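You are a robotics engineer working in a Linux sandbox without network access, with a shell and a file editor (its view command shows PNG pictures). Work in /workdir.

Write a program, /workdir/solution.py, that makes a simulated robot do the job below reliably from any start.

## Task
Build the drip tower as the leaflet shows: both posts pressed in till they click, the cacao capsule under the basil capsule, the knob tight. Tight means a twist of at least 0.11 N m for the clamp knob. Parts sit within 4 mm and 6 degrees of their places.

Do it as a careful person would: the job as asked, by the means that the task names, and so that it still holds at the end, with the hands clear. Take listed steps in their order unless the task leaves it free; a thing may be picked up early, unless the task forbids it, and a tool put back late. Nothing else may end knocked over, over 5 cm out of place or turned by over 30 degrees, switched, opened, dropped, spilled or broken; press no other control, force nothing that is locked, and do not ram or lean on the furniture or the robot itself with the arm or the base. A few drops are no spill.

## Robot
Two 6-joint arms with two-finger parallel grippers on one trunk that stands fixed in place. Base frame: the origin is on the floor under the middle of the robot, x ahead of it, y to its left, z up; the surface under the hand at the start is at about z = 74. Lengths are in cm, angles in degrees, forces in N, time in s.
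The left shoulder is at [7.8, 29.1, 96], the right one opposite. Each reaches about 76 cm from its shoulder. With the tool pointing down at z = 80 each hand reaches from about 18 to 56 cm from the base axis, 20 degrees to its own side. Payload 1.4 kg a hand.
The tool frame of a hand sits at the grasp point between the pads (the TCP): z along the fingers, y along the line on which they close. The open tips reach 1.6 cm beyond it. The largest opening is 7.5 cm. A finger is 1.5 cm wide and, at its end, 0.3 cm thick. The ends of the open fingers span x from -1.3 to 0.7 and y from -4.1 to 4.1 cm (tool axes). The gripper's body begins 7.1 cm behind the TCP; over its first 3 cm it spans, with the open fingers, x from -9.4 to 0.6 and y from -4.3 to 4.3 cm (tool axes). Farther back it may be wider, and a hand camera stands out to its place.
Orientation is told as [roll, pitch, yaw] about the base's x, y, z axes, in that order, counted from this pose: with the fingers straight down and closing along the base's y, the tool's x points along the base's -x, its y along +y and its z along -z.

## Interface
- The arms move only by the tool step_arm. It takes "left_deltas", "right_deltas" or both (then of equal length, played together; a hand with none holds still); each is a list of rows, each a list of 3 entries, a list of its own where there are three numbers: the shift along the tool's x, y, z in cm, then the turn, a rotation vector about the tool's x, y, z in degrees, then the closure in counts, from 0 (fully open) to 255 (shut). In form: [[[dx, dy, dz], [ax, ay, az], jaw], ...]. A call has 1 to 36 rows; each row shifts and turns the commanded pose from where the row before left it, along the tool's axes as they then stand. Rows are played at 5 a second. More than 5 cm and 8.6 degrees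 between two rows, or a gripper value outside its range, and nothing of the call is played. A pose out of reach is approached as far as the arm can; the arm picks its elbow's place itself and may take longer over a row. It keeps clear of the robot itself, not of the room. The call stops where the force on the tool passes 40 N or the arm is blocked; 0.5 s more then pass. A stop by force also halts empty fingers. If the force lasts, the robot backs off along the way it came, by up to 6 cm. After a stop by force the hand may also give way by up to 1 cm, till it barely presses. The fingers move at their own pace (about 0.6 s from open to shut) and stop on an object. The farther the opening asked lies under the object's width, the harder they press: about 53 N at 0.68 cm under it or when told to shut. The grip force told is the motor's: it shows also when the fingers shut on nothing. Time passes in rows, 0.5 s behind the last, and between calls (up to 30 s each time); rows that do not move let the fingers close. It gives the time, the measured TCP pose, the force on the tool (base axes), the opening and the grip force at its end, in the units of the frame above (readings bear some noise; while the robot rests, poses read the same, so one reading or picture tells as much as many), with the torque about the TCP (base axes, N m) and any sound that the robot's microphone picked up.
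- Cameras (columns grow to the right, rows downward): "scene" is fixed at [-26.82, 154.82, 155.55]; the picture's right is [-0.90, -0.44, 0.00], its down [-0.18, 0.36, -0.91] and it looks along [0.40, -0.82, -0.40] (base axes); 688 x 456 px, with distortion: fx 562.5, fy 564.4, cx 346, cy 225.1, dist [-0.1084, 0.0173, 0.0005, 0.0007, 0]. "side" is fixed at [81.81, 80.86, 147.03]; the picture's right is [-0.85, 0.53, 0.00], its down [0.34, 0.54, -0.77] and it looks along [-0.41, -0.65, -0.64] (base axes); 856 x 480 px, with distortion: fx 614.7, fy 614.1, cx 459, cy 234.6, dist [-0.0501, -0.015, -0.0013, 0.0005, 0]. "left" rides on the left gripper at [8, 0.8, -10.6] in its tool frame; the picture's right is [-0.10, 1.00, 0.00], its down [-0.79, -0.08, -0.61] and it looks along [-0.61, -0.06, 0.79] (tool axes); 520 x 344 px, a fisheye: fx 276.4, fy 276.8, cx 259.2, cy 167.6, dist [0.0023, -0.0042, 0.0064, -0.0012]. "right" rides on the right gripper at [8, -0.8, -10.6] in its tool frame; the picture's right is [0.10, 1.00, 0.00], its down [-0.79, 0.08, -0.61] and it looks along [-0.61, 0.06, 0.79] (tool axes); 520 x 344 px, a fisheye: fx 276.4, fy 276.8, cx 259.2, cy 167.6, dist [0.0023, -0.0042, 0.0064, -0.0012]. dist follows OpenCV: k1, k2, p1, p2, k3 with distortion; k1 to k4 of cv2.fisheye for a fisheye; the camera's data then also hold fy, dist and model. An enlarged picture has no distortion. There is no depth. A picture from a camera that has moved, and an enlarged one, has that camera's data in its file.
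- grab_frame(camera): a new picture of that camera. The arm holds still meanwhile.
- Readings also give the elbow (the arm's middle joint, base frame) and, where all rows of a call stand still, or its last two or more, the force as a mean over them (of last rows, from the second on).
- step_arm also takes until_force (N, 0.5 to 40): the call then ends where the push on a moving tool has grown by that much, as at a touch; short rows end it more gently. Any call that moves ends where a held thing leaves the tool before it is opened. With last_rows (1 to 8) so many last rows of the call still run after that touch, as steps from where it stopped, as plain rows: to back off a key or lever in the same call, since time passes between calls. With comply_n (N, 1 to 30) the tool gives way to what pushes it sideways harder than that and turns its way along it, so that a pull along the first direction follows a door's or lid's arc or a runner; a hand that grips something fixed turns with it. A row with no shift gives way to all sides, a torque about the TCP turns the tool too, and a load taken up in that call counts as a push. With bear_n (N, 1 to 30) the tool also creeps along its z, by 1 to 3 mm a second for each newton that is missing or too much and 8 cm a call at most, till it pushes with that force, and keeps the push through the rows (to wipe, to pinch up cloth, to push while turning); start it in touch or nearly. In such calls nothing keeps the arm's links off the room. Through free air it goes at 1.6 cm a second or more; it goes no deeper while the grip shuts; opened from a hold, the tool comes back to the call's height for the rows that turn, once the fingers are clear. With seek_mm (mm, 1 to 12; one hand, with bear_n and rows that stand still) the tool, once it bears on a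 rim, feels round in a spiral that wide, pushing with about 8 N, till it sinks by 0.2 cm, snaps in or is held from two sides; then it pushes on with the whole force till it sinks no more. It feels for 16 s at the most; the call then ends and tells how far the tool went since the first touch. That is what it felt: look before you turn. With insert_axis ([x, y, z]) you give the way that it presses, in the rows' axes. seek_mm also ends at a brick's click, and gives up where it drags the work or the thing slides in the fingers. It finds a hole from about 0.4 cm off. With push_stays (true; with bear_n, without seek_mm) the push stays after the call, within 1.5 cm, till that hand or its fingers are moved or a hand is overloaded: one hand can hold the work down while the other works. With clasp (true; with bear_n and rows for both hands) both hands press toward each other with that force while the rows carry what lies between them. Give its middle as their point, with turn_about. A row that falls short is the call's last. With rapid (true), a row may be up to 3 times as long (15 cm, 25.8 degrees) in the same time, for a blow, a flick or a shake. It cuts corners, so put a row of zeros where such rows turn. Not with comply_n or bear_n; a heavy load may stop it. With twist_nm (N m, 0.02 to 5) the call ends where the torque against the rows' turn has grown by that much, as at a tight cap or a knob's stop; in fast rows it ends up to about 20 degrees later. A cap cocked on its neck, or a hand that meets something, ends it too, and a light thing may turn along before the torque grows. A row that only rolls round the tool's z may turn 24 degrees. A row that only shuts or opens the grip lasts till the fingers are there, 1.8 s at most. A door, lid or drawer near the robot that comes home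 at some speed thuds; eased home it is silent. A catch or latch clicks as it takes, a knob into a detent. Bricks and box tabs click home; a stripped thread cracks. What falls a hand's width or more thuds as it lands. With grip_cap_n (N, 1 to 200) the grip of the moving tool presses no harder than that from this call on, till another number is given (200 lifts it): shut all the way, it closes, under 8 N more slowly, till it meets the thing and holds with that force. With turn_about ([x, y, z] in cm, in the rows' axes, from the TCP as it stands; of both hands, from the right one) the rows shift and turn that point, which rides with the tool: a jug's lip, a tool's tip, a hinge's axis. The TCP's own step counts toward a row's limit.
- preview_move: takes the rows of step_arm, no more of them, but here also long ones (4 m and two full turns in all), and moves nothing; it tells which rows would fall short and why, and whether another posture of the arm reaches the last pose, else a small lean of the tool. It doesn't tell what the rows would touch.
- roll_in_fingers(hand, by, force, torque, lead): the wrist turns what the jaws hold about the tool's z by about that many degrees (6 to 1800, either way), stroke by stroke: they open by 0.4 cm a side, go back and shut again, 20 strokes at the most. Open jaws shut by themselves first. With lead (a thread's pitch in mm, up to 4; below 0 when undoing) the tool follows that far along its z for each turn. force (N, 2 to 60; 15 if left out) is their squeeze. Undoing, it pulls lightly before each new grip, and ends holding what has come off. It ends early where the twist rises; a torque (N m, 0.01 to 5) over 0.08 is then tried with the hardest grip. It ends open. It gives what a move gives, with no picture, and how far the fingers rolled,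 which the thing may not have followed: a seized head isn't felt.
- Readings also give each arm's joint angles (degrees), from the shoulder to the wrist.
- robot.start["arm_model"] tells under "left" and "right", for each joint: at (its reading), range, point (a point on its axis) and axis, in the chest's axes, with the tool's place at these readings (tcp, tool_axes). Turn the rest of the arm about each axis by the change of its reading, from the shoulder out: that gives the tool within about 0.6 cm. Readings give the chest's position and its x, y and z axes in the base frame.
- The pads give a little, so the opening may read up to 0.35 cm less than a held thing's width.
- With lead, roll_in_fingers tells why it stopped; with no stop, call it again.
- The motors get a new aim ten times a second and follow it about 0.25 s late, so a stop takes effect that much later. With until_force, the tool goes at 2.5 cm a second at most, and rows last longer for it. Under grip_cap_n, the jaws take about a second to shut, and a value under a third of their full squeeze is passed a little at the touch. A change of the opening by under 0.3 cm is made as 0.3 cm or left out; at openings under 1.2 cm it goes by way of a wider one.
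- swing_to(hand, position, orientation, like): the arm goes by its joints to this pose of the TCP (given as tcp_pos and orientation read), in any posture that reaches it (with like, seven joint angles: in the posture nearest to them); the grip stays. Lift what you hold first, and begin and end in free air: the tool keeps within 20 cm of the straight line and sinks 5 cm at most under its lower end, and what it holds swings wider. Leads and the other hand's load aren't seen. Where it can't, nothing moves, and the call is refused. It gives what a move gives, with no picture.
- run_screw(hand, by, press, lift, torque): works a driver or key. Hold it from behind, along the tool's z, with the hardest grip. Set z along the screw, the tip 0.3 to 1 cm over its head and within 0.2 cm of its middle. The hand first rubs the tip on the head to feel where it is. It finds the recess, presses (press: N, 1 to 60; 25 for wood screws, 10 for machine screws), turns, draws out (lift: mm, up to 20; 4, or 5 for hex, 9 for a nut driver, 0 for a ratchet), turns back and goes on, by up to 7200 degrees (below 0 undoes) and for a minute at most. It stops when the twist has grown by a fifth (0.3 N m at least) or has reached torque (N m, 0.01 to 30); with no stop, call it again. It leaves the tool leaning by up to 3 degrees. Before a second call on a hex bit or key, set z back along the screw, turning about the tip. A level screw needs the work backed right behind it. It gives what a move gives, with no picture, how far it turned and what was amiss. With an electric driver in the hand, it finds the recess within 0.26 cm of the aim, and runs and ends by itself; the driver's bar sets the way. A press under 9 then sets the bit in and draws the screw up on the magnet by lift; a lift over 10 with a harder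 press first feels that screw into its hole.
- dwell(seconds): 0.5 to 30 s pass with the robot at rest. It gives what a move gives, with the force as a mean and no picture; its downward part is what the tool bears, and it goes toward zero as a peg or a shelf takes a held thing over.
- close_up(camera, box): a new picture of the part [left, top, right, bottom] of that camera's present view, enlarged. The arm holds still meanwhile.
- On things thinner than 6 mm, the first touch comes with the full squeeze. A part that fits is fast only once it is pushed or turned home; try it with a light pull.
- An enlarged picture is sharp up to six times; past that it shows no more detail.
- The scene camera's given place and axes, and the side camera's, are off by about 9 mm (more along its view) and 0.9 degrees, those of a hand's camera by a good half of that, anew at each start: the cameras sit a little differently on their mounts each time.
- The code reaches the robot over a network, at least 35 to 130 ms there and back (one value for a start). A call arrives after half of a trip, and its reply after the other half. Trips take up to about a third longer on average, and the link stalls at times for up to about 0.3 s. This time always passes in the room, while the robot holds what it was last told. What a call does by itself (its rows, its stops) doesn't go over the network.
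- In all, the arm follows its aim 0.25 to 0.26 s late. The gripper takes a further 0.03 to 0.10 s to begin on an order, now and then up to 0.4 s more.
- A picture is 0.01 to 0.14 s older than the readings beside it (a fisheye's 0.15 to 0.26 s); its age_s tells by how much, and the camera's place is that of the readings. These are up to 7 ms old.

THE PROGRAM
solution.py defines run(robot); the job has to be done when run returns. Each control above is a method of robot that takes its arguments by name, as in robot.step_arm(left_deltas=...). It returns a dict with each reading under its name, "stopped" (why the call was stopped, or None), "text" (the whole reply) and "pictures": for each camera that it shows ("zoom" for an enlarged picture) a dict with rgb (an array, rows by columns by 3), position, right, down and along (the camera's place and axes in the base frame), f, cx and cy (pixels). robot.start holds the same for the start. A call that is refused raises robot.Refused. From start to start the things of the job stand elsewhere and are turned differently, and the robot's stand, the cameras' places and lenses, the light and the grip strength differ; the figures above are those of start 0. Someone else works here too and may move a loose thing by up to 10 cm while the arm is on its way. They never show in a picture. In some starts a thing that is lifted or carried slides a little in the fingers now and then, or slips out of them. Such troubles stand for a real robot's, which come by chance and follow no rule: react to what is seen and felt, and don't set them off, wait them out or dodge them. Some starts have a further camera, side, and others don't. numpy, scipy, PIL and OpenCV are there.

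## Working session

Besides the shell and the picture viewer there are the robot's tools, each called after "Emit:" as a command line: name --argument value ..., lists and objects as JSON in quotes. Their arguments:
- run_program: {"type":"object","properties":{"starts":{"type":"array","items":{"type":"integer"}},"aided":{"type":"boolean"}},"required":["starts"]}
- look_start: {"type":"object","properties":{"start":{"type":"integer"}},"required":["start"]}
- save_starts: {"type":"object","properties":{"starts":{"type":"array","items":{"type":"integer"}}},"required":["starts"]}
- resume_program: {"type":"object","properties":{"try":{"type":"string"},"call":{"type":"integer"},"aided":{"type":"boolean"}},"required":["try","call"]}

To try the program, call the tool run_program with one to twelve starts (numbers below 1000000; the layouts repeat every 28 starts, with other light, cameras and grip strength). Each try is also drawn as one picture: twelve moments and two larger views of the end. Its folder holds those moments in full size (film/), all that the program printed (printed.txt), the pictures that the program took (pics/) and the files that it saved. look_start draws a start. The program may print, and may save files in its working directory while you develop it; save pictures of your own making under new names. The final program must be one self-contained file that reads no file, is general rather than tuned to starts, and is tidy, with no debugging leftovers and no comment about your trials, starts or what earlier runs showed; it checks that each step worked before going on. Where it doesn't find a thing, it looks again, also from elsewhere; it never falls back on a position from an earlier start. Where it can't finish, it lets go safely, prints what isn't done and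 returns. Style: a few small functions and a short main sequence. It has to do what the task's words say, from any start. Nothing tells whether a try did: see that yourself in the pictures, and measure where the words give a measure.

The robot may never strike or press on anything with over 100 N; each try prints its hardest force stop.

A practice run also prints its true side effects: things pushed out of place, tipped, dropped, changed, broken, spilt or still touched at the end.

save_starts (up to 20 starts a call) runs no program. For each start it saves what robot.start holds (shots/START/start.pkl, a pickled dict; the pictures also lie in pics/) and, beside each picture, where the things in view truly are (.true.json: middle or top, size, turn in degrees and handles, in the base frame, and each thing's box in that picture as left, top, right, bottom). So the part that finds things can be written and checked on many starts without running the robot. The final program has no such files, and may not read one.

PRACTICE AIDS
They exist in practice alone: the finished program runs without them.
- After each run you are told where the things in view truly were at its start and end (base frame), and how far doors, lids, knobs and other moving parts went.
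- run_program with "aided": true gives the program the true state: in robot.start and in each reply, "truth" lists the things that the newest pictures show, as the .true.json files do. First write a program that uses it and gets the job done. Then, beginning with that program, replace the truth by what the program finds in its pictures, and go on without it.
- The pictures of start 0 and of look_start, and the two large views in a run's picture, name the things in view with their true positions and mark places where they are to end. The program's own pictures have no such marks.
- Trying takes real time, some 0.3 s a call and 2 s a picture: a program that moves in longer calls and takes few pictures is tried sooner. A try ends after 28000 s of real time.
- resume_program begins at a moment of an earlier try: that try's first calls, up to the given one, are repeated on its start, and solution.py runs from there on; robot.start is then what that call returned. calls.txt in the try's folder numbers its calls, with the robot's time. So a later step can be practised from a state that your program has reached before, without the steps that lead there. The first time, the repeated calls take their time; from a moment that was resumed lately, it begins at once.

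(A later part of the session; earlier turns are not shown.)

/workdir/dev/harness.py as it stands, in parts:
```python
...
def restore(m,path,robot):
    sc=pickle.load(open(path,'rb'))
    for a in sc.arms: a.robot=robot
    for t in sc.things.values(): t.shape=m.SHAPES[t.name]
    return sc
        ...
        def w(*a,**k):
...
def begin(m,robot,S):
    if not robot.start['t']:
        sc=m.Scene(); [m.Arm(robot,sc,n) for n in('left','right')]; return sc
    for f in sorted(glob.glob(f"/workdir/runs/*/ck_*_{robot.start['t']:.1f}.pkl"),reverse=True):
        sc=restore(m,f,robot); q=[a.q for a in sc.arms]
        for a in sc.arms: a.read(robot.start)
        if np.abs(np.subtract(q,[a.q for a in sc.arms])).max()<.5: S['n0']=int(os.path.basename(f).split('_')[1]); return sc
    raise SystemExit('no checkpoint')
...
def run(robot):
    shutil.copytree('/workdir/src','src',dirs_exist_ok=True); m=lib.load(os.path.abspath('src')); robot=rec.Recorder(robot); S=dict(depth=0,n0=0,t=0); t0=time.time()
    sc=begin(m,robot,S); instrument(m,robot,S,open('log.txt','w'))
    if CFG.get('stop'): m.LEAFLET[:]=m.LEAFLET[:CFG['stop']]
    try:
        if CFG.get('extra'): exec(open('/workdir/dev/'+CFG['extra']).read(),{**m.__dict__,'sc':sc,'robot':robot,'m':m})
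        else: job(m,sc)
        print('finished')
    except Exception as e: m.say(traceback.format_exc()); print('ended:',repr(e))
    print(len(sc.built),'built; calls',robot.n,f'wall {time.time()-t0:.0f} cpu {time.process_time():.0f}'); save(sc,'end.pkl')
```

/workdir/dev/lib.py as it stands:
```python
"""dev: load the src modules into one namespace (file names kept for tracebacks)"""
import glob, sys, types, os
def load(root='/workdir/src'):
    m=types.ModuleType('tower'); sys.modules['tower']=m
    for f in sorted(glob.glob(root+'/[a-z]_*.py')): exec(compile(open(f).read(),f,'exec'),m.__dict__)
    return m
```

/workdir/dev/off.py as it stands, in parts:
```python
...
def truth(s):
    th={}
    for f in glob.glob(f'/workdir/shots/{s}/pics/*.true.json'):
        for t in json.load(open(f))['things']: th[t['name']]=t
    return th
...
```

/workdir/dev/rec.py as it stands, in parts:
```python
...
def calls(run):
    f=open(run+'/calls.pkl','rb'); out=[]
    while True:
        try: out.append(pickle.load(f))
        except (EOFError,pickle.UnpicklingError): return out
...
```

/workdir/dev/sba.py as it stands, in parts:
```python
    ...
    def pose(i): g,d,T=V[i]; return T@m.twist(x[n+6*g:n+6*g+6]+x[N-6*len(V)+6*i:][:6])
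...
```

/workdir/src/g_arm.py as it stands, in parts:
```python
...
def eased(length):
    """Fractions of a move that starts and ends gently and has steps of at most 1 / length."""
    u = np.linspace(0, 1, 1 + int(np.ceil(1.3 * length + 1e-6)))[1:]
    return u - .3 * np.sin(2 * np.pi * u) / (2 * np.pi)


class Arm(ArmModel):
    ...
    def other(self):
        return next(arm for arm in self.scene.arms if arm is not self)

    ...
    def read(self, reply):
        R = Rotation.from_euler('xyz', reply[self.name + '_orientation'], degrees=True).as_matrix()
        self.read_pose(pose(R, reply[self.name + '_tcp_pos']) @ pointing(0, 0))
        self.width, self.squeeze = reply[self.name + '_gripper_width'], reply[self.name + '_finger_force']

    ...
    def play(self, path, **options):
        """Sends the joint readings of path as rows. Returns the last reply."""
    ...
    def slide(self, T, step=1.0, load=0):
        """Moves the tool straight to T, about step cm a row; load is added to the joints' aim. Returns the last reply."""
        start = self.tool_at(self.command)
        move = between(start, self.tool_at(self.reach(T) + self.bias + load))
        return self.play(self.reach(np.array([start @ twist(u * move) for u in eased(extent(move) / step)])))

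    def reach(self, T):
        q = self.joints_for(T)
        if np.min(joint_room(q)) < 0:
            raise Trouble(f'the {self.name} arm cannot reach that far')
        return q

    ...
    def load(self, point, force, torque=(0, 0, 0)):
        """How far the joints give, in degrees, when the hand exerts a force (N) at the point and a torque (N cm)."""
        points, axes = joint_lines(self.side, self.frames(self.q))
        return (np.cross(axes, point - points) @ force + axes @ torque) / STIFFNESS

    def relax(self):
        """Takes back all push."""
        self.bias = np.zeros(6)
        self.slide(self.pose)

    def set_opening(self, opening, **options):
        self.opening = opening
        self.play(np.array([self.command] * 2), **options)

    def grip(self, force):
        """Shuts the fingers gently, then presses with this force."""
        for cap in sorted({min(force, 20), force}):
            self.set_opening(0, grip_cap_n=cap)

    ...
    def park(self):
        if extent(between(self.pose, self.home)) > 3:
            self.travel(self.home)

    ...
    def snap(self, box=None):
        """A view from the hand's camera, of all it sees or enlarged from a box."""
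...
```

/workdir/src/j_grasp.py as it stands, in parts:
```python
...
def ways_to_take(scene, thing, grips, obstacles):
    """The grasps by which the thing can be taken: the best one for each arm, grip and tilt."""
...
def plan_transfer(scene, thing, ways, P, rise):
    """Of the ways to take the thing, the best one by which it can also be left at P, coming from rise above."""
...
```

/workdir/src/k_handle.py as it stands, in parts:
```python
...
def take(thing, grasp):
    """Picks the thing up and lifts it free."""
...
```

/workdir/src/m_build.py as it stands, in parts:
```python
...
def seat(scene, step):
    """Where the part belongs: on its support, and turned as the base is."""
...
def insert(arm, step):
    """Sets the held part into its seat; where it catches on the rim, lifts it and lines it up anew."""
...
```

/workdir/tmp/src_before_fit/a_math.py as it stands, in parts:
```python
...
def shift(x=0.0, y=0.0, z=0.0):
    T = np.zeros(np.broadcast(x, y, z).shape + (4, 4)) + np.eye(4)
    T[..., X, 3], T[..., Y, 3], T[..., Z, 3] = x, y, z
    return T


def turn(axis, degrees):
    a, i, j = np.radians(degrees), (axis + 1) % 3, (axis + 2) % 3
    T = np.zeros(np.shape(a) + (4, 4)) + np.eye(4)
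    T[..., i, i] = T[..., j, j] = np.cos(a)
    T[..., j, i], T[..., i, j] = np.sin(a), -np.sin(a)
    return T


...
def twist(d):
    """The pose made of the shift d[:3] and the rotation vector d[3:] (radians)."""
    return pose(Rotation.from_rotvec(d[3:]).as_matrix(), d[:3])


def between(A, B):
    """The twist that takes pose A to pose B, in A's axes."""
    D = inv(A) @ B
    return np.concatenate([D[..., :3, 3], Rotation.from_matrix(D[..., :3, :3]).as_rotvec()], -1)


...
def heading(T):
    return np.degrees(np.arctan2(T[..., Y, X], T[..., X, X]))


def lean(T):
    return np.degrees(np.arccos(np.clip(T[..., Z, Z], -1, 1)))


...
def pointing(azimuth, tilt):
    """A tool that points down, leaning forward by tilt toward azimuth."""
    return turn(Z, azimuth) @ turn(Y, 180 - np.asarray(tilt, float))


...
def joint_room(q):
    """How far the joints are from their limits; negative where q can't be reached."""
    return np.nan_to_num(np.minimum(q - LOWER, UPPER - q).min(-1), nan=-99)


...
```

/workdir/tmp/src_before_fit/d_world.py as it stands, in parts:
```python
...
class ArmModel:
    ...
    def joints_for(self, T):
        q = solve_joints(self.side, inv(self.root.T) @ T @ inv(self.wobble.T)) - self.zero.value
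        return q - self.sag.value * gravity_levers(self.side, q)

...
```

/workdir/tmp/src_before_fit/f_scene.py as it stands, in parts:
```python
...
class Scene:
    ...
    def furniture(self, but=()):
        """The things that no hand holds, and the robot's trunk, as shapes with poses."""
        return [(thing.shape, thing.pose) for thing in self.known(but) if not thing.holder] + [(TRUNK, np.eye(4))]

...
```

```bash
cd /workdir/dev; ls ../runs/018*/ck*; cat > t13.py <<'E'
from off import *
import harness as H
sc=H.restore(m,glob.glob('../runs/018*')[0]+'/end.pkl',None)
for xy in ((45.3,-3),(47,1),(42,-8)):
  for a in sc.arms:
    out=[]
    for tilt in range(15,71,5):
        az=np.arange(-180,180,5); T=shift(*xy,102.5)@pointing(az,tilt)@inv(PAD); ok=joint_room(a.joints_for(T))>8
        out.append(f'{tilt}:{ok.sum()*5}')
    print(xy,a.name,*out)
E
python t13.py; RAW=1 python view.py 018_start1 668 669 692 693 655 658
```

```text
../runs/018_start1/ck_239_327.3.pkl
../runs/018_start1/ck_286_396.8.pkl
../runs/018_start1/ck_322_450.8.pkl
../runs/018_start1/ck_372_526.8.pkl
../runs/018_start1/ck_426_602.2.pkl
../runs/018_start1/ck_467_661.4.pkl
../runs/018_start1/ck_507_717.1.pkl
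../runs/018_start1/ck_559_791.8.pkl
../runs/018_start1/ck_602_851.1.pkl
../runs/018_start1/ck_643_913.8.pkl
(45.3, -3) left 15:0 20:0 25:0 30:35 35:80 40:100 45:115 50:125 55:125 60:135 65:135 70:135
(45.3, -3) right 15:0 20:0 25:30 30:80 35:100 40:115 45:120 50:125 55:130 60:135 65:135 70:135
(47, 1) left 15:0 20:0 25:0 30:65 35:90 40:105 45:115 50:125 55:130 60:135 65:135 70:135
(47, 1) right 15:0 20:0 25:0 30:30 35:75 40:95 45:110 50:120 55:125 60:130 65:130 70:135
(42, -8) left 15:0 20:0 25:0 30:0 35:65 40:90 45:110 50:120 55:120 60:130 65:130 70:135
(42, -8) right 15:0 20:45 25:90 30:110 35:120 40:125 45:130 50:135 55:135 60:135 65:135 70:135
```

View /workdir/tmp/a.png

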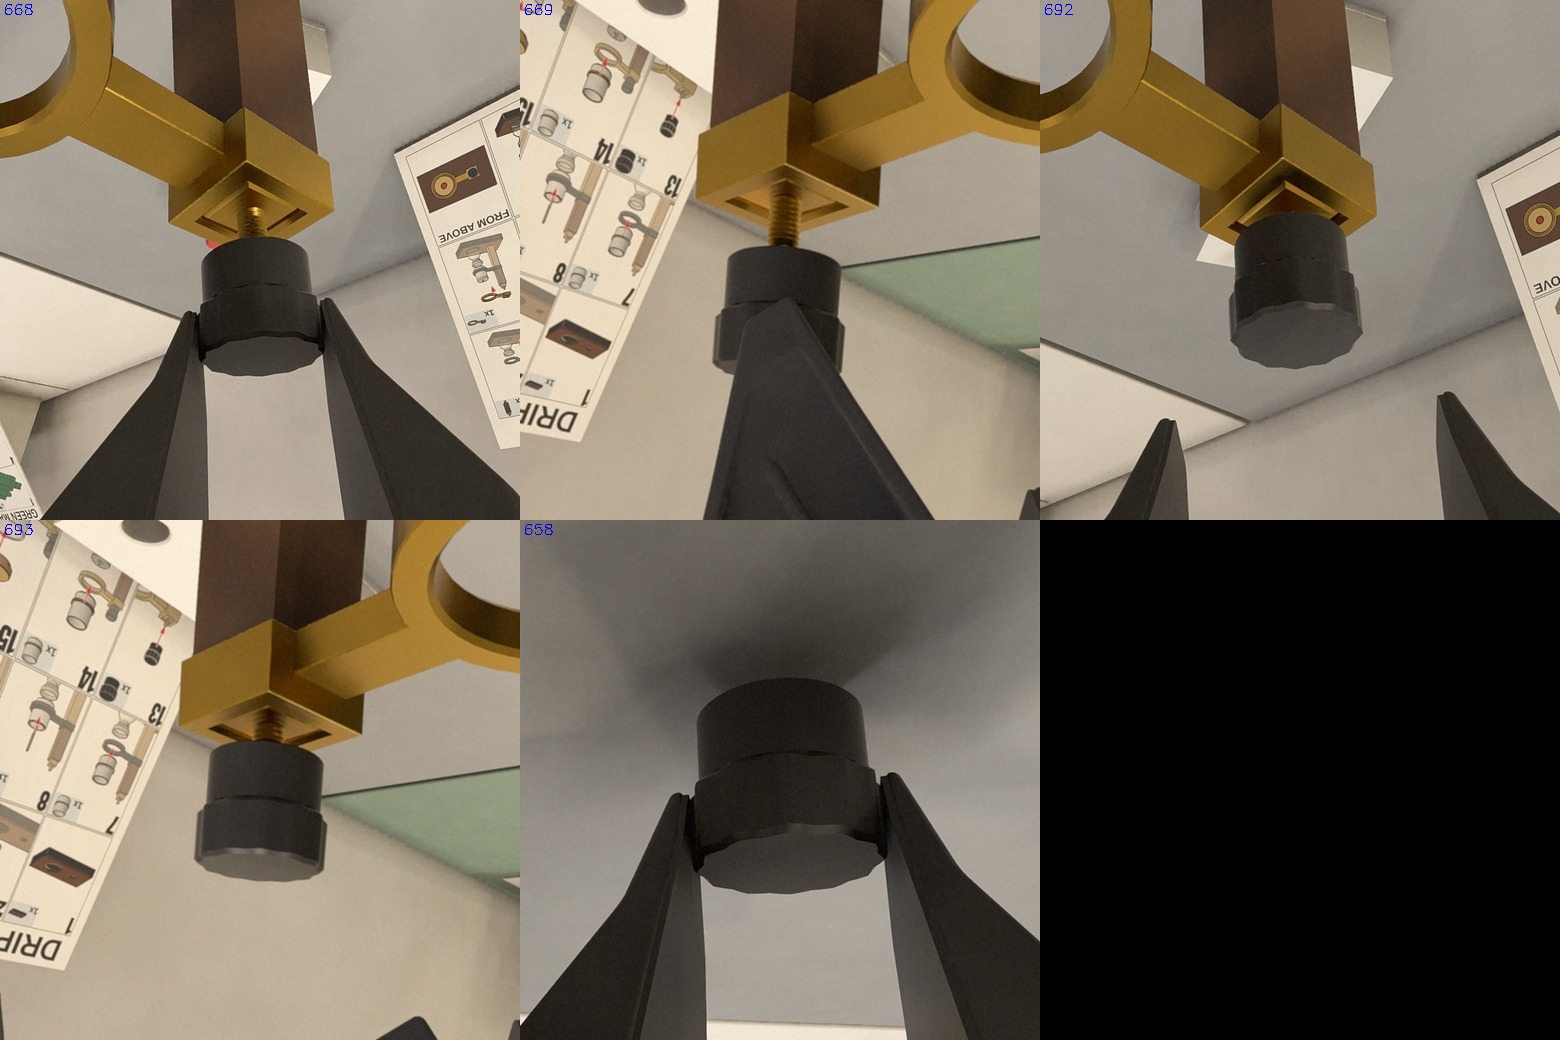

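```bash
cd /workdir/dev; cat > x_knob.py <<'E'
say=m.say
step=[s for s in LEAFLET if s.name==KNOB][0]; knob=sc[KNOB]
ways = ways_to_take(sc, knob, GRIPS[KNOB][1], sc.furniture([knob]))
ways=[w for w in ways if 38<180-lean(w.T)<47]
grasp = plan_transfer(sc, knob, ways, seat(sc, step), 3.5); arm=grasp.arm
m.take(knob, grasp); m.FIRM.pop(KNOB)
sc_step=step._replace(z=step.z+.7,entry=.45)
P=m.insert(arm,sc_step); arm.other.park()
def tr():
    t=robot.truth[KNOB]; return f"true yaw {t['yaw']} z {t['foot_top_z']} {t['centre']} tilt {t['tilt']} { {k:v for k,v in t.items() if k not in('name','yaw','foot_top_z','centre','tilt','box','size')} }"
hold=inv(knob.T); K=knob.pose
angles=np.arange(-180,180,2.); q=arm.joints_for(K@turn(Z,angles)@hold); ok=angles[joint_room(q)>8]; lo,hi=ok.min(),ok.max(); say('range',lo,hi)
knob.put(K,np.zeros(6),like=knob); knob.known=False
def sweep(a,b,z,load,rate=6,**o):
    u=a+(b-a)*eased(abs(b-a)/rate); T=shift(z=z)@K@turn(Z,u)@hold; q=arm.reach(T)
    q0=arm.q; L=[]
    for x in q: arm.q=x; L.append(arm.load(K[:3,3],(0,0,-load)))
    arm.q=q0
    try: r=arm.play(q+np.array(L),**o)
    except Trouble as e: say('STOP',e); r=robot.last
    d=between(T[-1]@inv(hold),arm.pose@inv(hold)); say(f'{a:.0f}->{b:.0f}',d*[1,1,1,57,57,57],'M',r[arm.name+'_moment'],'F',r[arm.name+'_wrist_force'],'w',arm.width,arm.squeeze,tr()); return r['stopped']
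a=0; z=0; stops=0
for k in range(30):
    s=sweep(a,lo,z,3,twist_nm=.15); stops+=bool(s)
    now=heading(inv(K)@arm.pose@inv(hold)); z=robot.truth[KNOB]['foot_top_z'][0]-100.8
    arm.relax(); arm.set_opening(4.4)
    if stops>=4: break
    sweep(now,hi,z,0); a=hi; arm.grip(15)
arm.slide(arm.pose@shift(z=-7)); arm.snap(); say(tr())
E
echo '{"truth":1,"extra":"x_knob.py"}' > cfg.json; python - <<'E'
s=open('/workdir/dev/harness.py').read()
s=s.replace("{**m.__dict__,'sc':sc,'robot':robot,'m':m})","{**m.__dict__,'sc':sc,'robot':robot,'m':m})")
E
```

```text
(no output)
```

Emit:
resume_program --try "018_start1" --call 643 --aided true

```text
start 1: the program crashed; ended at 915 s after 0 calls; force stops 0; side effects: none; picture: runs/019_start1/film.png
truly, at the start (base frame, cm): tower base middle [48.4, 6.6, 75.5], turned -167.0 degrees; small flask middle [52.3, 48.5, 77.2], turned -114.0 degrees; drip funnel middle [71.1, 16.2, 79.1], turned -93.0 degrees; small ring arm middle [39.7, -12.2, 74.8], turned -90.0 degrees; large ring arm middle [49.5, -9.9, 74.8], turned -88.0 degrees; infusion glass middle [40.7, 51.9, 77.4], turned -91.0 degrees; stem filter middle [33.0, 30.2, 77.6], turned -171.0 degrees; cacao capsule middle [43.0, -26.9, 75.1], turned 116.0 degrees; basil capsule middle [52.2, -40.9, 75.1], turned -11.0 degrees; drip spreader middle [53.6, 22.1, 74.8], turned -80.0 degrees; rum reservoir middle [36.1, 42.6, 77.7], turned 30.0 degrees; reservoir lid middle [46.9, 35.0, 74.8], turned -73.0 degrees; valve needle middle [68.0, -24.1, 78.5], turned -62.0 degrees; long post middle [61.9, -12.5, 84.0], turned -62.0 degrees; short post middle [64.9, -18.3, 83.0], turned -62.0 degrees; clamp knob middle [35.3, -22.8, 75.3], turned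 -105.0 degrees
truly, at the end (base frame, cm): tower base middle [40.3, -3.6, 75.5], turned -173.0 degrees; small flask middle [37.0, -4.1, 79.6], turned 159.0 degrees; drip funnel middle [37.0, -4.1, 83.5], turned -113.0 degrees; small ring arm middle [40.1, -3.6, 89.3], turned -173.0 degrees; large ring arm middle [40.0, -3.8, 99.2], turned -172.0 degrees; infusion glass middle [36.8, -4.1, 89.5], turned -172.0 degrees; stem filter middle [36.8, -4.1, 91.0], turned 123.0 degrees; cacao capsule middle [36.8, -4.0, 88.9], turned 153.0 degrees; basil capsule middle [36.8, -4.2, 91.0], turned 59.0 degrees; drip spreader middle [36.8, -4.1, 93.1], turned -117.0 degrees; rum reservoir middle [36.1, 42.6, 77.7], turned 30.0 degrees; reservoir lid middle [46.9, 35.0, 74.8], turned -73.0 degrees; valve needle middle [67.9, -24.1, 78.5], turned -62.0 degrees; long post middle [45.3, -3.0, 82.5], turned -83.0 degrees; short post middle [45.3, -3.0, 94.7], turned -82.0 degrees; clamp knob middle [35.3, -22.8, 75.3], turned -105.0 degrees
no checkpoint
```

```bash
cd /workdir/dev; python - <<'E'
s=open('harness.py').read()
s=s.replace("""for f in sorted(glob.glob(f"/workdir/runs/*/ck_*_{robot.start['t']:.1f}.pkl"),reverse=True):""","""dt=lambda f:abs(float(f.split('_')[-1][:-4])-robot.start['t'])
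    for f in sorted([f for f in sorted(glob.glob("/workdir/runs/*/ck_*.pkl"),reverse=True) if dt(f)<10],key=lambda f:round(dt(f))):""")
s=s.replace("for a in sc.arms])).max()<.5:","for a in sc.arms])).max()<1:")
open('harness.py','w').write(s)
E
python -c "
import rec;r=rec.calls('../runs/019_start1')[0][2];print(r['t'],r['left_joint angles'],r['right_joint angles'])
r=rec.calls('../runs/018_start1')[643-239][2];print(r['t'],r['left_joint angles'],r['right_joint angles'])"
```

```text
915.2 [15.8, 28.7, 0.0, 55.8, 73.7, 36.7, -66.6] [40.9, 21.6, 0.0, 62.4, 73.3, 105.7, 29.2]
913.8 [15.8, 28.7, 0.0, 55.9, 73.6, 36.6, -66.7] [40.8, 21.6, 0.0, 62.5, 73.2, 105.5, 29.0]
```

Emit:
resume_program --try "018_start1" --call 643 --aided true

```text
start 1: the program ran to its end; ended at 1353 s after 156 calls; force stops 0; side effects: none; picture: runs/020_start1/film.png
truly, at the start (base frame, cm): tower base middle [48.4, 6.6, 75.5], turned -167.0 degrees; small flask middle [52.3, 48.5, 77.2], turned -114.0 degrees; drip funnel middle [71.1, 16.2, 79.1], turned -93.0 degrees; small ring arm middle [39.7, -12.2, 74.8], turned -90.0 degrees; large ring arm middle [49.5, -9.9, 74.8], turned -88.0 degrees; infusion glass middle [40.7, 51.9, 77.4], turned -91.0 degrees; stem filter middle [33.0, 30.2, 77.6], turned -171.0 degrees; cacao capsule middle [43.0, -26.9, 75.1], turned 116.0 degrees; basil capsule middle [52.2, -40.9, 75.1], turned -11.0 degrees; drip spreader middle [53.6, 22.1, 74.8], turned -80.0 degrees; rum reservoir middle [36.1, 42.6, 77.7], turned 30.0 degrees; reservoir lid middle [46.9, 35.0, 74.8], turned -73.0 degrees; valve needle middle [68.0, -24.1, 78.5], turned -62.0 degrees; long post middle [61.9, -12.5, 84.0], turned -62.0 degrees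; short post middle [64.9, -18.3, 83.0], turned -62.0 degrees; clamp knob middle [35.3, -22.8, 75.3], turned -105.0 degrees
truly, at the end (base frame, cm): tower base middle [40.3, -3.6, 75.5], turned -173.0 degrees; small flask middle [37.0, -4.1, 79.6], turned 159.0 degrees; drip funnel middle [37.0, -4.1, 83.5], turned -113.0 degrees; small ring arm middle [40.1, -3.6, 89.3], turned -173.0 degrees; large ring arm middle [40.0, -3.7, 99.3], turned -173.0 degrees; infusion glass middle [36.8, -4.1, 89.5], turned -172.0 degrees; stem filter middle [36.7, -4.1, 91.0], turned 123.0 degrees; cacao capsule middle [36.7, -4.0, 88.9], turned 154.0 degrees; basil capsule middle [36.8, -4.2, 91.0], turned 59.0 degrees; drip spreader middle [36.8, -4.1, 93.1], turned -116.0 degrees; rum reservoir middle [36.1, 42.6, 77.7], turned 30.0 degrees; reservoir lid middle [46.9, 35.0, 74.8], turned -73.0 degrees; valve needle middle [67.9, -24.1, 78.5], turned -62.0 degrees; long post middle [45.3, -3.0, 82.5], turned -83.0 degrees; short post middle [45.3, -3.0, 94.7], turned -82.0 degrees; clamp knob middle [45.3, -3.0, 101.4], turned -111.0 degrees
ended: Trouble('the left arm cannot reach that far')
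11 built; calls 156 wall 942 cpu 4
```

```bash
cd /workdir; W=220 dev/lg 020_start1 | grep -v "look\|line_up" | sed 's/true yaw//; s/{.*//' | cut -c1-175
```

```text
 643 take clamp knob left tilt40 cost2.5
 657 held w 3.1 f 27.4 [-. .06 .2 .15 -. .35]
 657 insert left clamp knob
 667 drop [-.06 -.04 -.24] x 4 -> [.04 -.09 .02]
 672 drop [.04 -.12 .03] x 2 -> [-.02 -.02 -.01]
 680 push [.18 .01 .2 -.33 .29 -.6] F [1.7, -2.2, 2.2] w 3.08 z 103.43 foot [45.5 -2.27 100.84] lean .4
 680 lowered to .02 [.01 -.02] true [45.3, -3.0, 102.1] yaw-101.0 tilt0 z[100.8, 103.5]
 681 range -54.0 50.0
 682 0->-54 [.03 -. -.07 -.04 .37 .24] M [-.15, -.04, .0] F [-4.0, 1.7, .5] w 3.08 27.1  -155.0 z [100.8, 103.4] [45.3, -3.0, 102.1] tilt 0 
 685 -54->50 [.04 -.14 -.06 -.35 .07 -.37] M [-.02, .03, -.03] F [-3.7, 6.4, -3.2] w 4.38 .0  -155.0 z [100.8, 103.4] [45.3, -3.0, 102.1] tilt 0 
 687 50->-54 [.12 -.05 -.77 .4 .77 -.37] M [.03, -.03, .06] F [-3.4, .4, -.2] w 3.1 10.1  101.0 z [100.8, 103.4] [45.3, -3.0, 102.1] tilt 0 
 690 -54->50 [.05 -.21 -.31 .23 -.1 -.31] M [.07, .07, -.01] F [5.7, -5.5, 3.6] w 4.4 .0  100.0 z [100.8, 103.4] [45.3, -3.0, 102.1] tilt 0 
 692 50->-54 [.16 -.11 -.27 .03 .44 -.16] M [.01, -.05, .03] F [-3.7, 1.0, .2] w 3.1 11.0  -4.0 z [100.8, 103.4] [45.3, -3.0, 102.1] tilt 0 
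 695 -54->50 [.07 -.22 -.03 -.05 .04 -.27] M [-.08, -.03, .0] F [-4.5, 6.5, -4.0] w 4.4 .0  -4.0 z [100.8, 103.4] [45.3, -3.0, 102.1] tilt 0 
 697 50->-54 [.16 -.12 -.28 .11 .21 .24] M [.02, .06, .07] F [-1.8, .7, 1.7] w 3.08 10.4  -107.0 z [100.7, 103.3] [45.3, -3.0, 102.0] tilt 0 
 700 -54->50 [.07 -.29 -.03 -.27 .14 -.46] M [-.03, .03, -.01] F [-.8, 1.3, -1.7] w 4.38 .1  -107.0 z [100.7, 103.3] [45.3, -3.0, 102.0] tilt 0 
 702 50->-54 [.22 -.19 -.18 -.15 .19 -.09] M [-.05, .0, .07] F [-4.2, 1.6, -.1] w 3.08 11.5  149.0 z [100.7, 103.3] [45.3, -3.0, 102.0] tilt 0 
 705 -54->50 [.01 -.24 .01 -.17 .03 -.53] M [-.03, -.02, -.04] F [-1.7, 3.9, -2.2] w 4.38 .0  148.0 z [100.7, 103.3] [45.3, -3.0, 102.0] tilt 0 
 707 50->-54 [.22 -.12 -.39 .13 .63 -.23] M [-.03, -.07, .03] F [-4.4, 1.6, -.2] w 3.12 11.6  44.0 z [100.6, 103.2] [45.3, -3.0, 101.9] tilt 0 
 710 -54->50 [.05 -.3 -.04 -.17 .03 -.43] M [-.08, .01, .0] F [-5.4, 6.7, -4.7] w 4.4 .1  44.0 z [100.6, 103.2] [45.3, -3.0, 101.9] tilt 0 
 712 50->-54 [.26 -.19 -.34 .13 .63 -.13] M [.04, -.03, .05] F [5.0, -2.9, 4.6] w 3.08 10.5  -60.0 z [100.6, 103.2] [45.3, -3.0, 101.9] tilt 0 
 715 -54->50 [.06 -.3 .05 -.2 .21 -.46] M [-.04, -.01, -.06] F [-4.8, 7.0, -4.5] w 4.38 .1  -60.0 z [100.6, 103.2] [45.3, -3.0, 101.9] tilt 0 
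 717 50->-54 [.28 -.2 -.44 -.03 .5 -.53] M [-.02, -.11, .06] F [-4.7, 1.6, -.8] w 3.12 9.7  -165.0 z [100.6, 103.2] [45.3, -3.0, 101.9] tilt 0 
 720 -55->50 [.03 -.43 .02 .2 .08 -.33] M [-.04, -.01, -.03] F [-3.6, 5.2, -2.3] w 4.42 .1  -166.0 z [100.6, 103.2] [45.3, -3.0, 101.9] tilt 0 
 722 50->-54 [.31 -.24 -.41 .23 .82 -.5] M [-.04, -.19, .1] F [-7.0, 3.5, -.2] w 3.12 10.4  90.0 z [100.5, 103.1] [45.3, -3.0, 101.8] tilt 0 
 725 -55->50 [.05 -.5 .06 -.04 .05 -.47] M [-.02, .03, -.03] F [-2.7, 2.9, -1.5] w 4.4 .1  90.0 z [100.5, 103.1] [45.3, -3.0, 101.8] tilt 0 
 727 50->-54 [.37 -.26 -.11 -.14 .49 -.29] M [-.07, -.14, .03] F [-4.9, 2.1, .3] w 3.08 14.9  -15.0 z [100.5, 103.1] [45.3, -3.0, 101.8] tilt 0 
 730 -54->50 [.01 -.53 -.02 -.1 .09 -.13] M [-.04, -.05, -.06] F [-4.7, 6.3, -2.8] w 4.38 .0  -15.0 z [100.5, 103.1] [45.3, -3.0, 101.8] tilt 0 
 732 50->-54 [.41 -.24 -.41 .16 1.05 -.6] M [-.1, -.26, .08] F [-6.8, 2.2, -.1] w 3.12 12.3  -120.0 z [100.5, 103.1] [45.3, -3.0, 101.8] tilt 0 
 735 -55->50 [.25 -.31 -.36 .13 .01 -.04] M [-.02, .0, -.06] F [1.1, -1.0, .7] w 4.4 .1  -121.0 z [100.5, 103.1] [45.3, -3.0, 101.8] tilt 0 
 737 50->-54 [.32 -.25 -.59 -.22 .43 -.29] M [-.01, -.08, .07] F [-6.6, .8, .5] w 3.12 11.3  135.0 z [100.4, 103.0] [45.3, -3.0, 101.7] tilt 0 
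 740 -54->50 [.16 -.3 -.25 .29 -.04 .19] M [-.05, .02, -.03] F [-3.4, 4.3, -2.8] w 4.4 .0  135.0 z [100.4, 103.0] [45.3, -3.0, 101.7] tilt 0 
 742 50->-54 [.32 -.18 -.58 -.01 .8 -.13] M [-.03, -.16, .06] F [-8.2, 2.2, .7] w 3.1 10.7  31.0 z [100.4, 103.0] [45.3, -3.0, 101.7] tilt 0 
 745 -54->50 [.35 -.4 -.51 .57 -.19 .25] M [.06, -.02, .02] F [3.6, -5.1, 2.9] w 4.4 .0  30.0 z [100.4, 103.0] [45.3, -3.0, 101.7] tilt 0 
 747 50->-54 [.41 -.31 -.63 -.07 .56 -.59] M [-.03, -.17, .01] F [-3.3, .5, -.1] w 3.12 12.0  -75.0 z [100.4, 103.0] [45.3, -3.0, 101.7] tilt 0 
 750 -55->50 [.41 -.4 -.21 .33 -.21 .22] M [-.06, .0, .0] F [-4.4, 7.1, -4.1] w 4.4 .0  -75.0 z [100.4, 103.0] [45.3, -3.0, 101.7] tilt 0 
 752 50->-54 [.47 -.34 -.5 -.15 .5 -.69] M [-.06, -.21, .0] F [-7.5, 3.2, .4] w 3.12 10.4  180.0 z [100.3, 102.9] [45.3, -3.0, 101.6] tilt 0 
 755 -55->50 [.32 -.49 -.13 -.17 .03 .06] M [-.03, .02, -.03] F [.0, .4, -1.0] w 4.4 .0  180.0 z [100.3, 102.9] [45.3, -3.0, 101.6] tilt 0 
 757 50->-54 [.44 -.33 -.46 -.23 .6 -.12] M [-.02, -.16, .04] F [-5.7, 1.4, .1] w 3.1 10.2  75.0 z [100.3, 102.9] [45.3, -3.0, 101.6] tilt 0 
 760 -54->50 [.23 -.56 -.14 .17 -.06 .32] M [-.04, .03, -.05] F [-2.8, 3.4, -2.0] w 4.4 .0  75.0 z [100.3, 102.9] [45.3, -3.0, 101.6] tilt 0 
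 762 50->-54 [.44 -.33 -.62 .01 .92 -.59] M [-.04, -.17, .01] F [-3.7, .3, -1.0] w 3.12 11.5  -30.0 z [100.2, 102.8] [45.3, -3.0, 101.5] tilt 0 
 765 -55->50 [.34 -.53 -.23 .18 -.05 .13] M [-.05, .04, -.06] F [-4.4, 6.5, -3.2] w 4.4 .1  -31.0 z [100.2, 102.8] [45.3, -3.0, 101.5] tilt 0 
 767 50->-54 [.46 -.36 -.47 -.14 .79 -.29] M [.02, -.1, .07] F [-4.2, 1.1, -.3] w 3.12 10.2  -135.0 z [100.2, 102.8] [45.3, -3.0, 101.5] tilt 0 
 770 -54->50 [.28 -.54 -.16 .22 -.11 .29] M [-.03, .0, -.03] F [-4.4, 5.5, -2.1] w 4.42 .1  -135.0 z [100.2, 102.8] [45.3, -3.0, 101.5] tilt 0 
 772 50->-54 [.47 -.34 -.65 .08 .69 -.4] M [-.07, -.26, .08] F [-7.5, 2.2, .3] w 3.08 14.8  120.0 z [100.2, 102.8] [45.3, -3.0, 101.5] tilt 0 
 775 -54->50 [.23 -.67 -.16 .1 -.13 .42] M [-.04, .05, -.02] F [-3.0, 4.3, -1.5] w 4.38 .1  120.0 z [100.2, 102.8] [45.3, -3.0, 101.5] tilt 0 
 777 50->-54 [.52 -.43 -.57 -.46 .7 -.41] M [-.04, -.12, .09] F [-6.7, 2.6, -.3] w 3.12 12.1  15.0 z [100.1, 102.7] [45.3, -3.0, 101.4] tilt 0 
 780 -54->50 [.3 -.68 -.13 .22 -.11 .29] M [-.03, -.01, -.09] F [-2.9, 5.2, -3.0] w 4.4 .1  14.0 z [100.1, 102.7] [45.3, -3.0, 101.4] tilt 0 
 782 !! Trouble stopped in row 23 (left hand): the torque grew by the amount asked; the commanded pose is now the measured one
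 782 STOP stopped in row 23 (left hand): the torque grew by the amount asked; the commanded pose is now the measured one
 782 50->-54 [.64 -.62 -.43 -.3 .37 -.98] M [.01, -.12, -.03] F [2.3, -1.2, 2.7] w 3.1 14.6  -91.0 z [100.1, 102.7] [45.3, -3.0, 101.4] tilt 0 
 785 -55->50 [.31 -.05 .02 -.01 -.02 .29] M [-.03, -.01, -.05] F [-4.7, 7.4, -5.0] w 4.4 .0  -91.0 z [100.1, 102.7] [45.3, -3.0, 101.4] tilt 0 
 787 !! Trouble stopped in row 7 (left hand): the torque grew by the amount asked; the commanded pose is now the measured one
 787 STOP stopped in row 7 (left hand): the torque grew by the amount asked; the commanded pose is now the measured one
 787 50->-54 [.24 .23 -.18 -.34 -.34 84.4] M [.09, -.11, -.11] F [-2.2, 3.9, -.7] w 3.1 11.3  -108.0 z [100.1, 102.7] [45.3, -3.0, 101.4] tilt 0 
 790 31->50 [.08 -.01 .05 .03 .23 -.03] M [-.01, -.02, -.04] F [-2.6, 3.5, -2.1] w 4.38 .1  -108.0 z [100.1, 102.7] [45.3, -3.0, 101.4] tilt 0 
 792 !! Trouble stopped in row 3 (left hand): the torque grew by the amount asked; the commanded pose is now the measured one
 792 STOP stopped in row 3 (left hand): the torque grew by the amount asked; the commanded pose is now the measured one
 792 50->-54 [.08 .21 -.14 .01 .01 100.49] M [-.03, -.04, -.09] F [-2.2, 2.0, .3] w 3.08 11.0  -110.0 z [100.1, 102.7] [45.3, -3.0, 101.4] tilt 0 
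 795 47->50 [.16 . .29 -.28 .13 .03] M [-.01, .03, -.05] F [.3, .0, -.5] w 4.38 .1  -110.0 z [100.1, 102.7] [45.3, -3.0, 101.4] tilt 0 
 797 !! Trouble stopped in row 3 (left hand): the torque grew by the amount asked; the commanded pose is now the measured one
 797 STOP stopped in row 3 (left hand): the torque grew by the amount asked; the commanded pose is now the measured one
 797 50->-54 [.13 .25 -.09 -.56 -.28 100.92] M [-.04, -.09, -.1] F [-2.5, 2.5, -.9] w 3.1 11.0  -111.0 z [100.1, 102.7] [45.3, -3.0, 101.4] tilt 0 
 799 !! Trouble the left arm cannot reach that far
 799 Traceback (most recent call last):
```

```bash
cd /workdir/dev; cat > t14.py <<'E'
from off import *
def P(r,h): return pose(Rotation.from_euler('xyz',r[h+'_orientation'],degrees=True).as_matrix(),r[h+'_tcp_pos'])@pointing(0,0)
L=[]
for run in sys.argv[1:]:
    run,*n=run.split(':'); l=rec.calls(glob.glob('../runs/'+run+'*')[0]); L+=l[bool(L):int(n[0])+1 if n else None]
C={h:P(L[0][2],h) for h in('left','right')}; out={h:[] for h in C}
for i,(k,kw,r) in enumerate(L):
    for h in C:
        if k=='step_arm' and h+'_deltas' in kw:
            for a,b,_ in kw[h+'_deltas']: C[h]=C[h]@twist(np.r_[a,np.radians(b)])
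            if r['stopped']: C[h]=P(r,h)
            if len(kw[h+'_deltas'])>9 and r[h+'_finger_force']<1: out[h].append(np.r_[i,(P(r,h)-C[h])[:3,3]])
for h in C:
    o=np.array(out[h]); print(h); 
    for k in range(0,len(o),5): print(o[k:k+5].mean(0),o[k:k+5,1:].std(0))
E
python t14.py 017_start1:239 018_start1:404 020_start1
```

```text
left
[99.4   0.02 -0.06 -0.01] [0.12 0.11 0.2 ]
[228.4    0.1   -0.14  -0.1 ] [0.12 0.11 0.19]
[324.8    0.23  -0.06  -0.07] [0.16 0.12 0.16]
[452.6    0.13  -0.12  -0.28] [0.1  0.07 0.17]
[558.4    0.25  -0.09  -0.19] [0.2  0.09 0.15]
[666.6    0.15  -0.07  -0.02] [0.07 0.03 0.23]
[710.     0.29  -0.12   0.01] [0.06 0.05 0.03]
[735.     0.45  -0.09  -0.2 ] [0.06 0.13 0.22]
[760.     0.61  -0.02  -0.16] [0.03 0.08 0.04]
[780.     0.56  -0.03  -0.08] [0.24 0.19 0.07]
right
[104.4   -0.04  -0.06  -0.07] [0.14 0.07 0.19]
[200.4   -0.06  -0.07   0.11] [0.05 0.1  0.05]
[316.     0.2   -0.15  -0.17] [0.08 0.06 0.3 ]
[419.8    0.13  -0.11   0.01] [0.12 0.09 0.12]
[540.2    0.1   -0.15  -0.01] [0.06 0.05 0.29]
[645.6    0.07  -0.07   0.1 ] [0.06 0.07 0.21]
```

```bash
cd /workdir; wc -l src/*.py dev/*.py; cat dev/cfg.json; ls
```

```text
   149 src/a_math.py
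   169 src/b_shapes.py
    75 src/c_parts.py
   162 src/d_world.py
   189 src/e_vision.py
   141 src/f_scene.py
   204 src/g_arm.py
   266 src/h_find.py
   100 src/i_look.py
   109 src/j_grasp.py
    87 src/k_handle.py
   116 src/l_base.py
   115 src/m_build.py
    37 src/z_main.py
    27 dev/armmodel.py
    53 dev/ba.py
    14 dev/bench.py
    32 dev/bot2.py
    11 dev/cal4.py
    43 dev/dry.py
     6 dev/ed.py
    40 dev/fing.py
    90 dev/geo.py
    94 dev/harness.py
    48 dev/kin.py
    10 dev/kin0.py
    19 dev/layouts.py
     6 dev/lib.py
     9 dev/mont.py
    59 dev/mv.py
    34 dev/off.py
    42 dev/parts0.py
    10 dev/ph.py
     6 dev/ph2.py
    14 dev/ph3.py
    39 dev/rec.py
     6 dev/s1.py
    11 dev/s2.py
    16 dev/s3.py
    16 dev/s4.py
    58 dev/sba.py
    37 dev/t1.py
     8 dev/t10.py
     8 dev/t11.py
     4 dev/t12.py
    10 dev/t13.py
    15 dev/t14.py
    18 dev/t2.py
    10 dev/t3.py
    13 dev/t4.py
    10 dev/t5.py
    17 dev/t6.py
    17 dev/t7.py
    11 dev/t8.py
    23 dev/t9.py
    39 dev/view.py
    29 dev/x_knob.py
    40 dev/x_photo.py
  3041 total
{"truth":1,"extra":"x_knob.py"}
dev
pics
runs
shots
solution.py
src
start0
tmp
```

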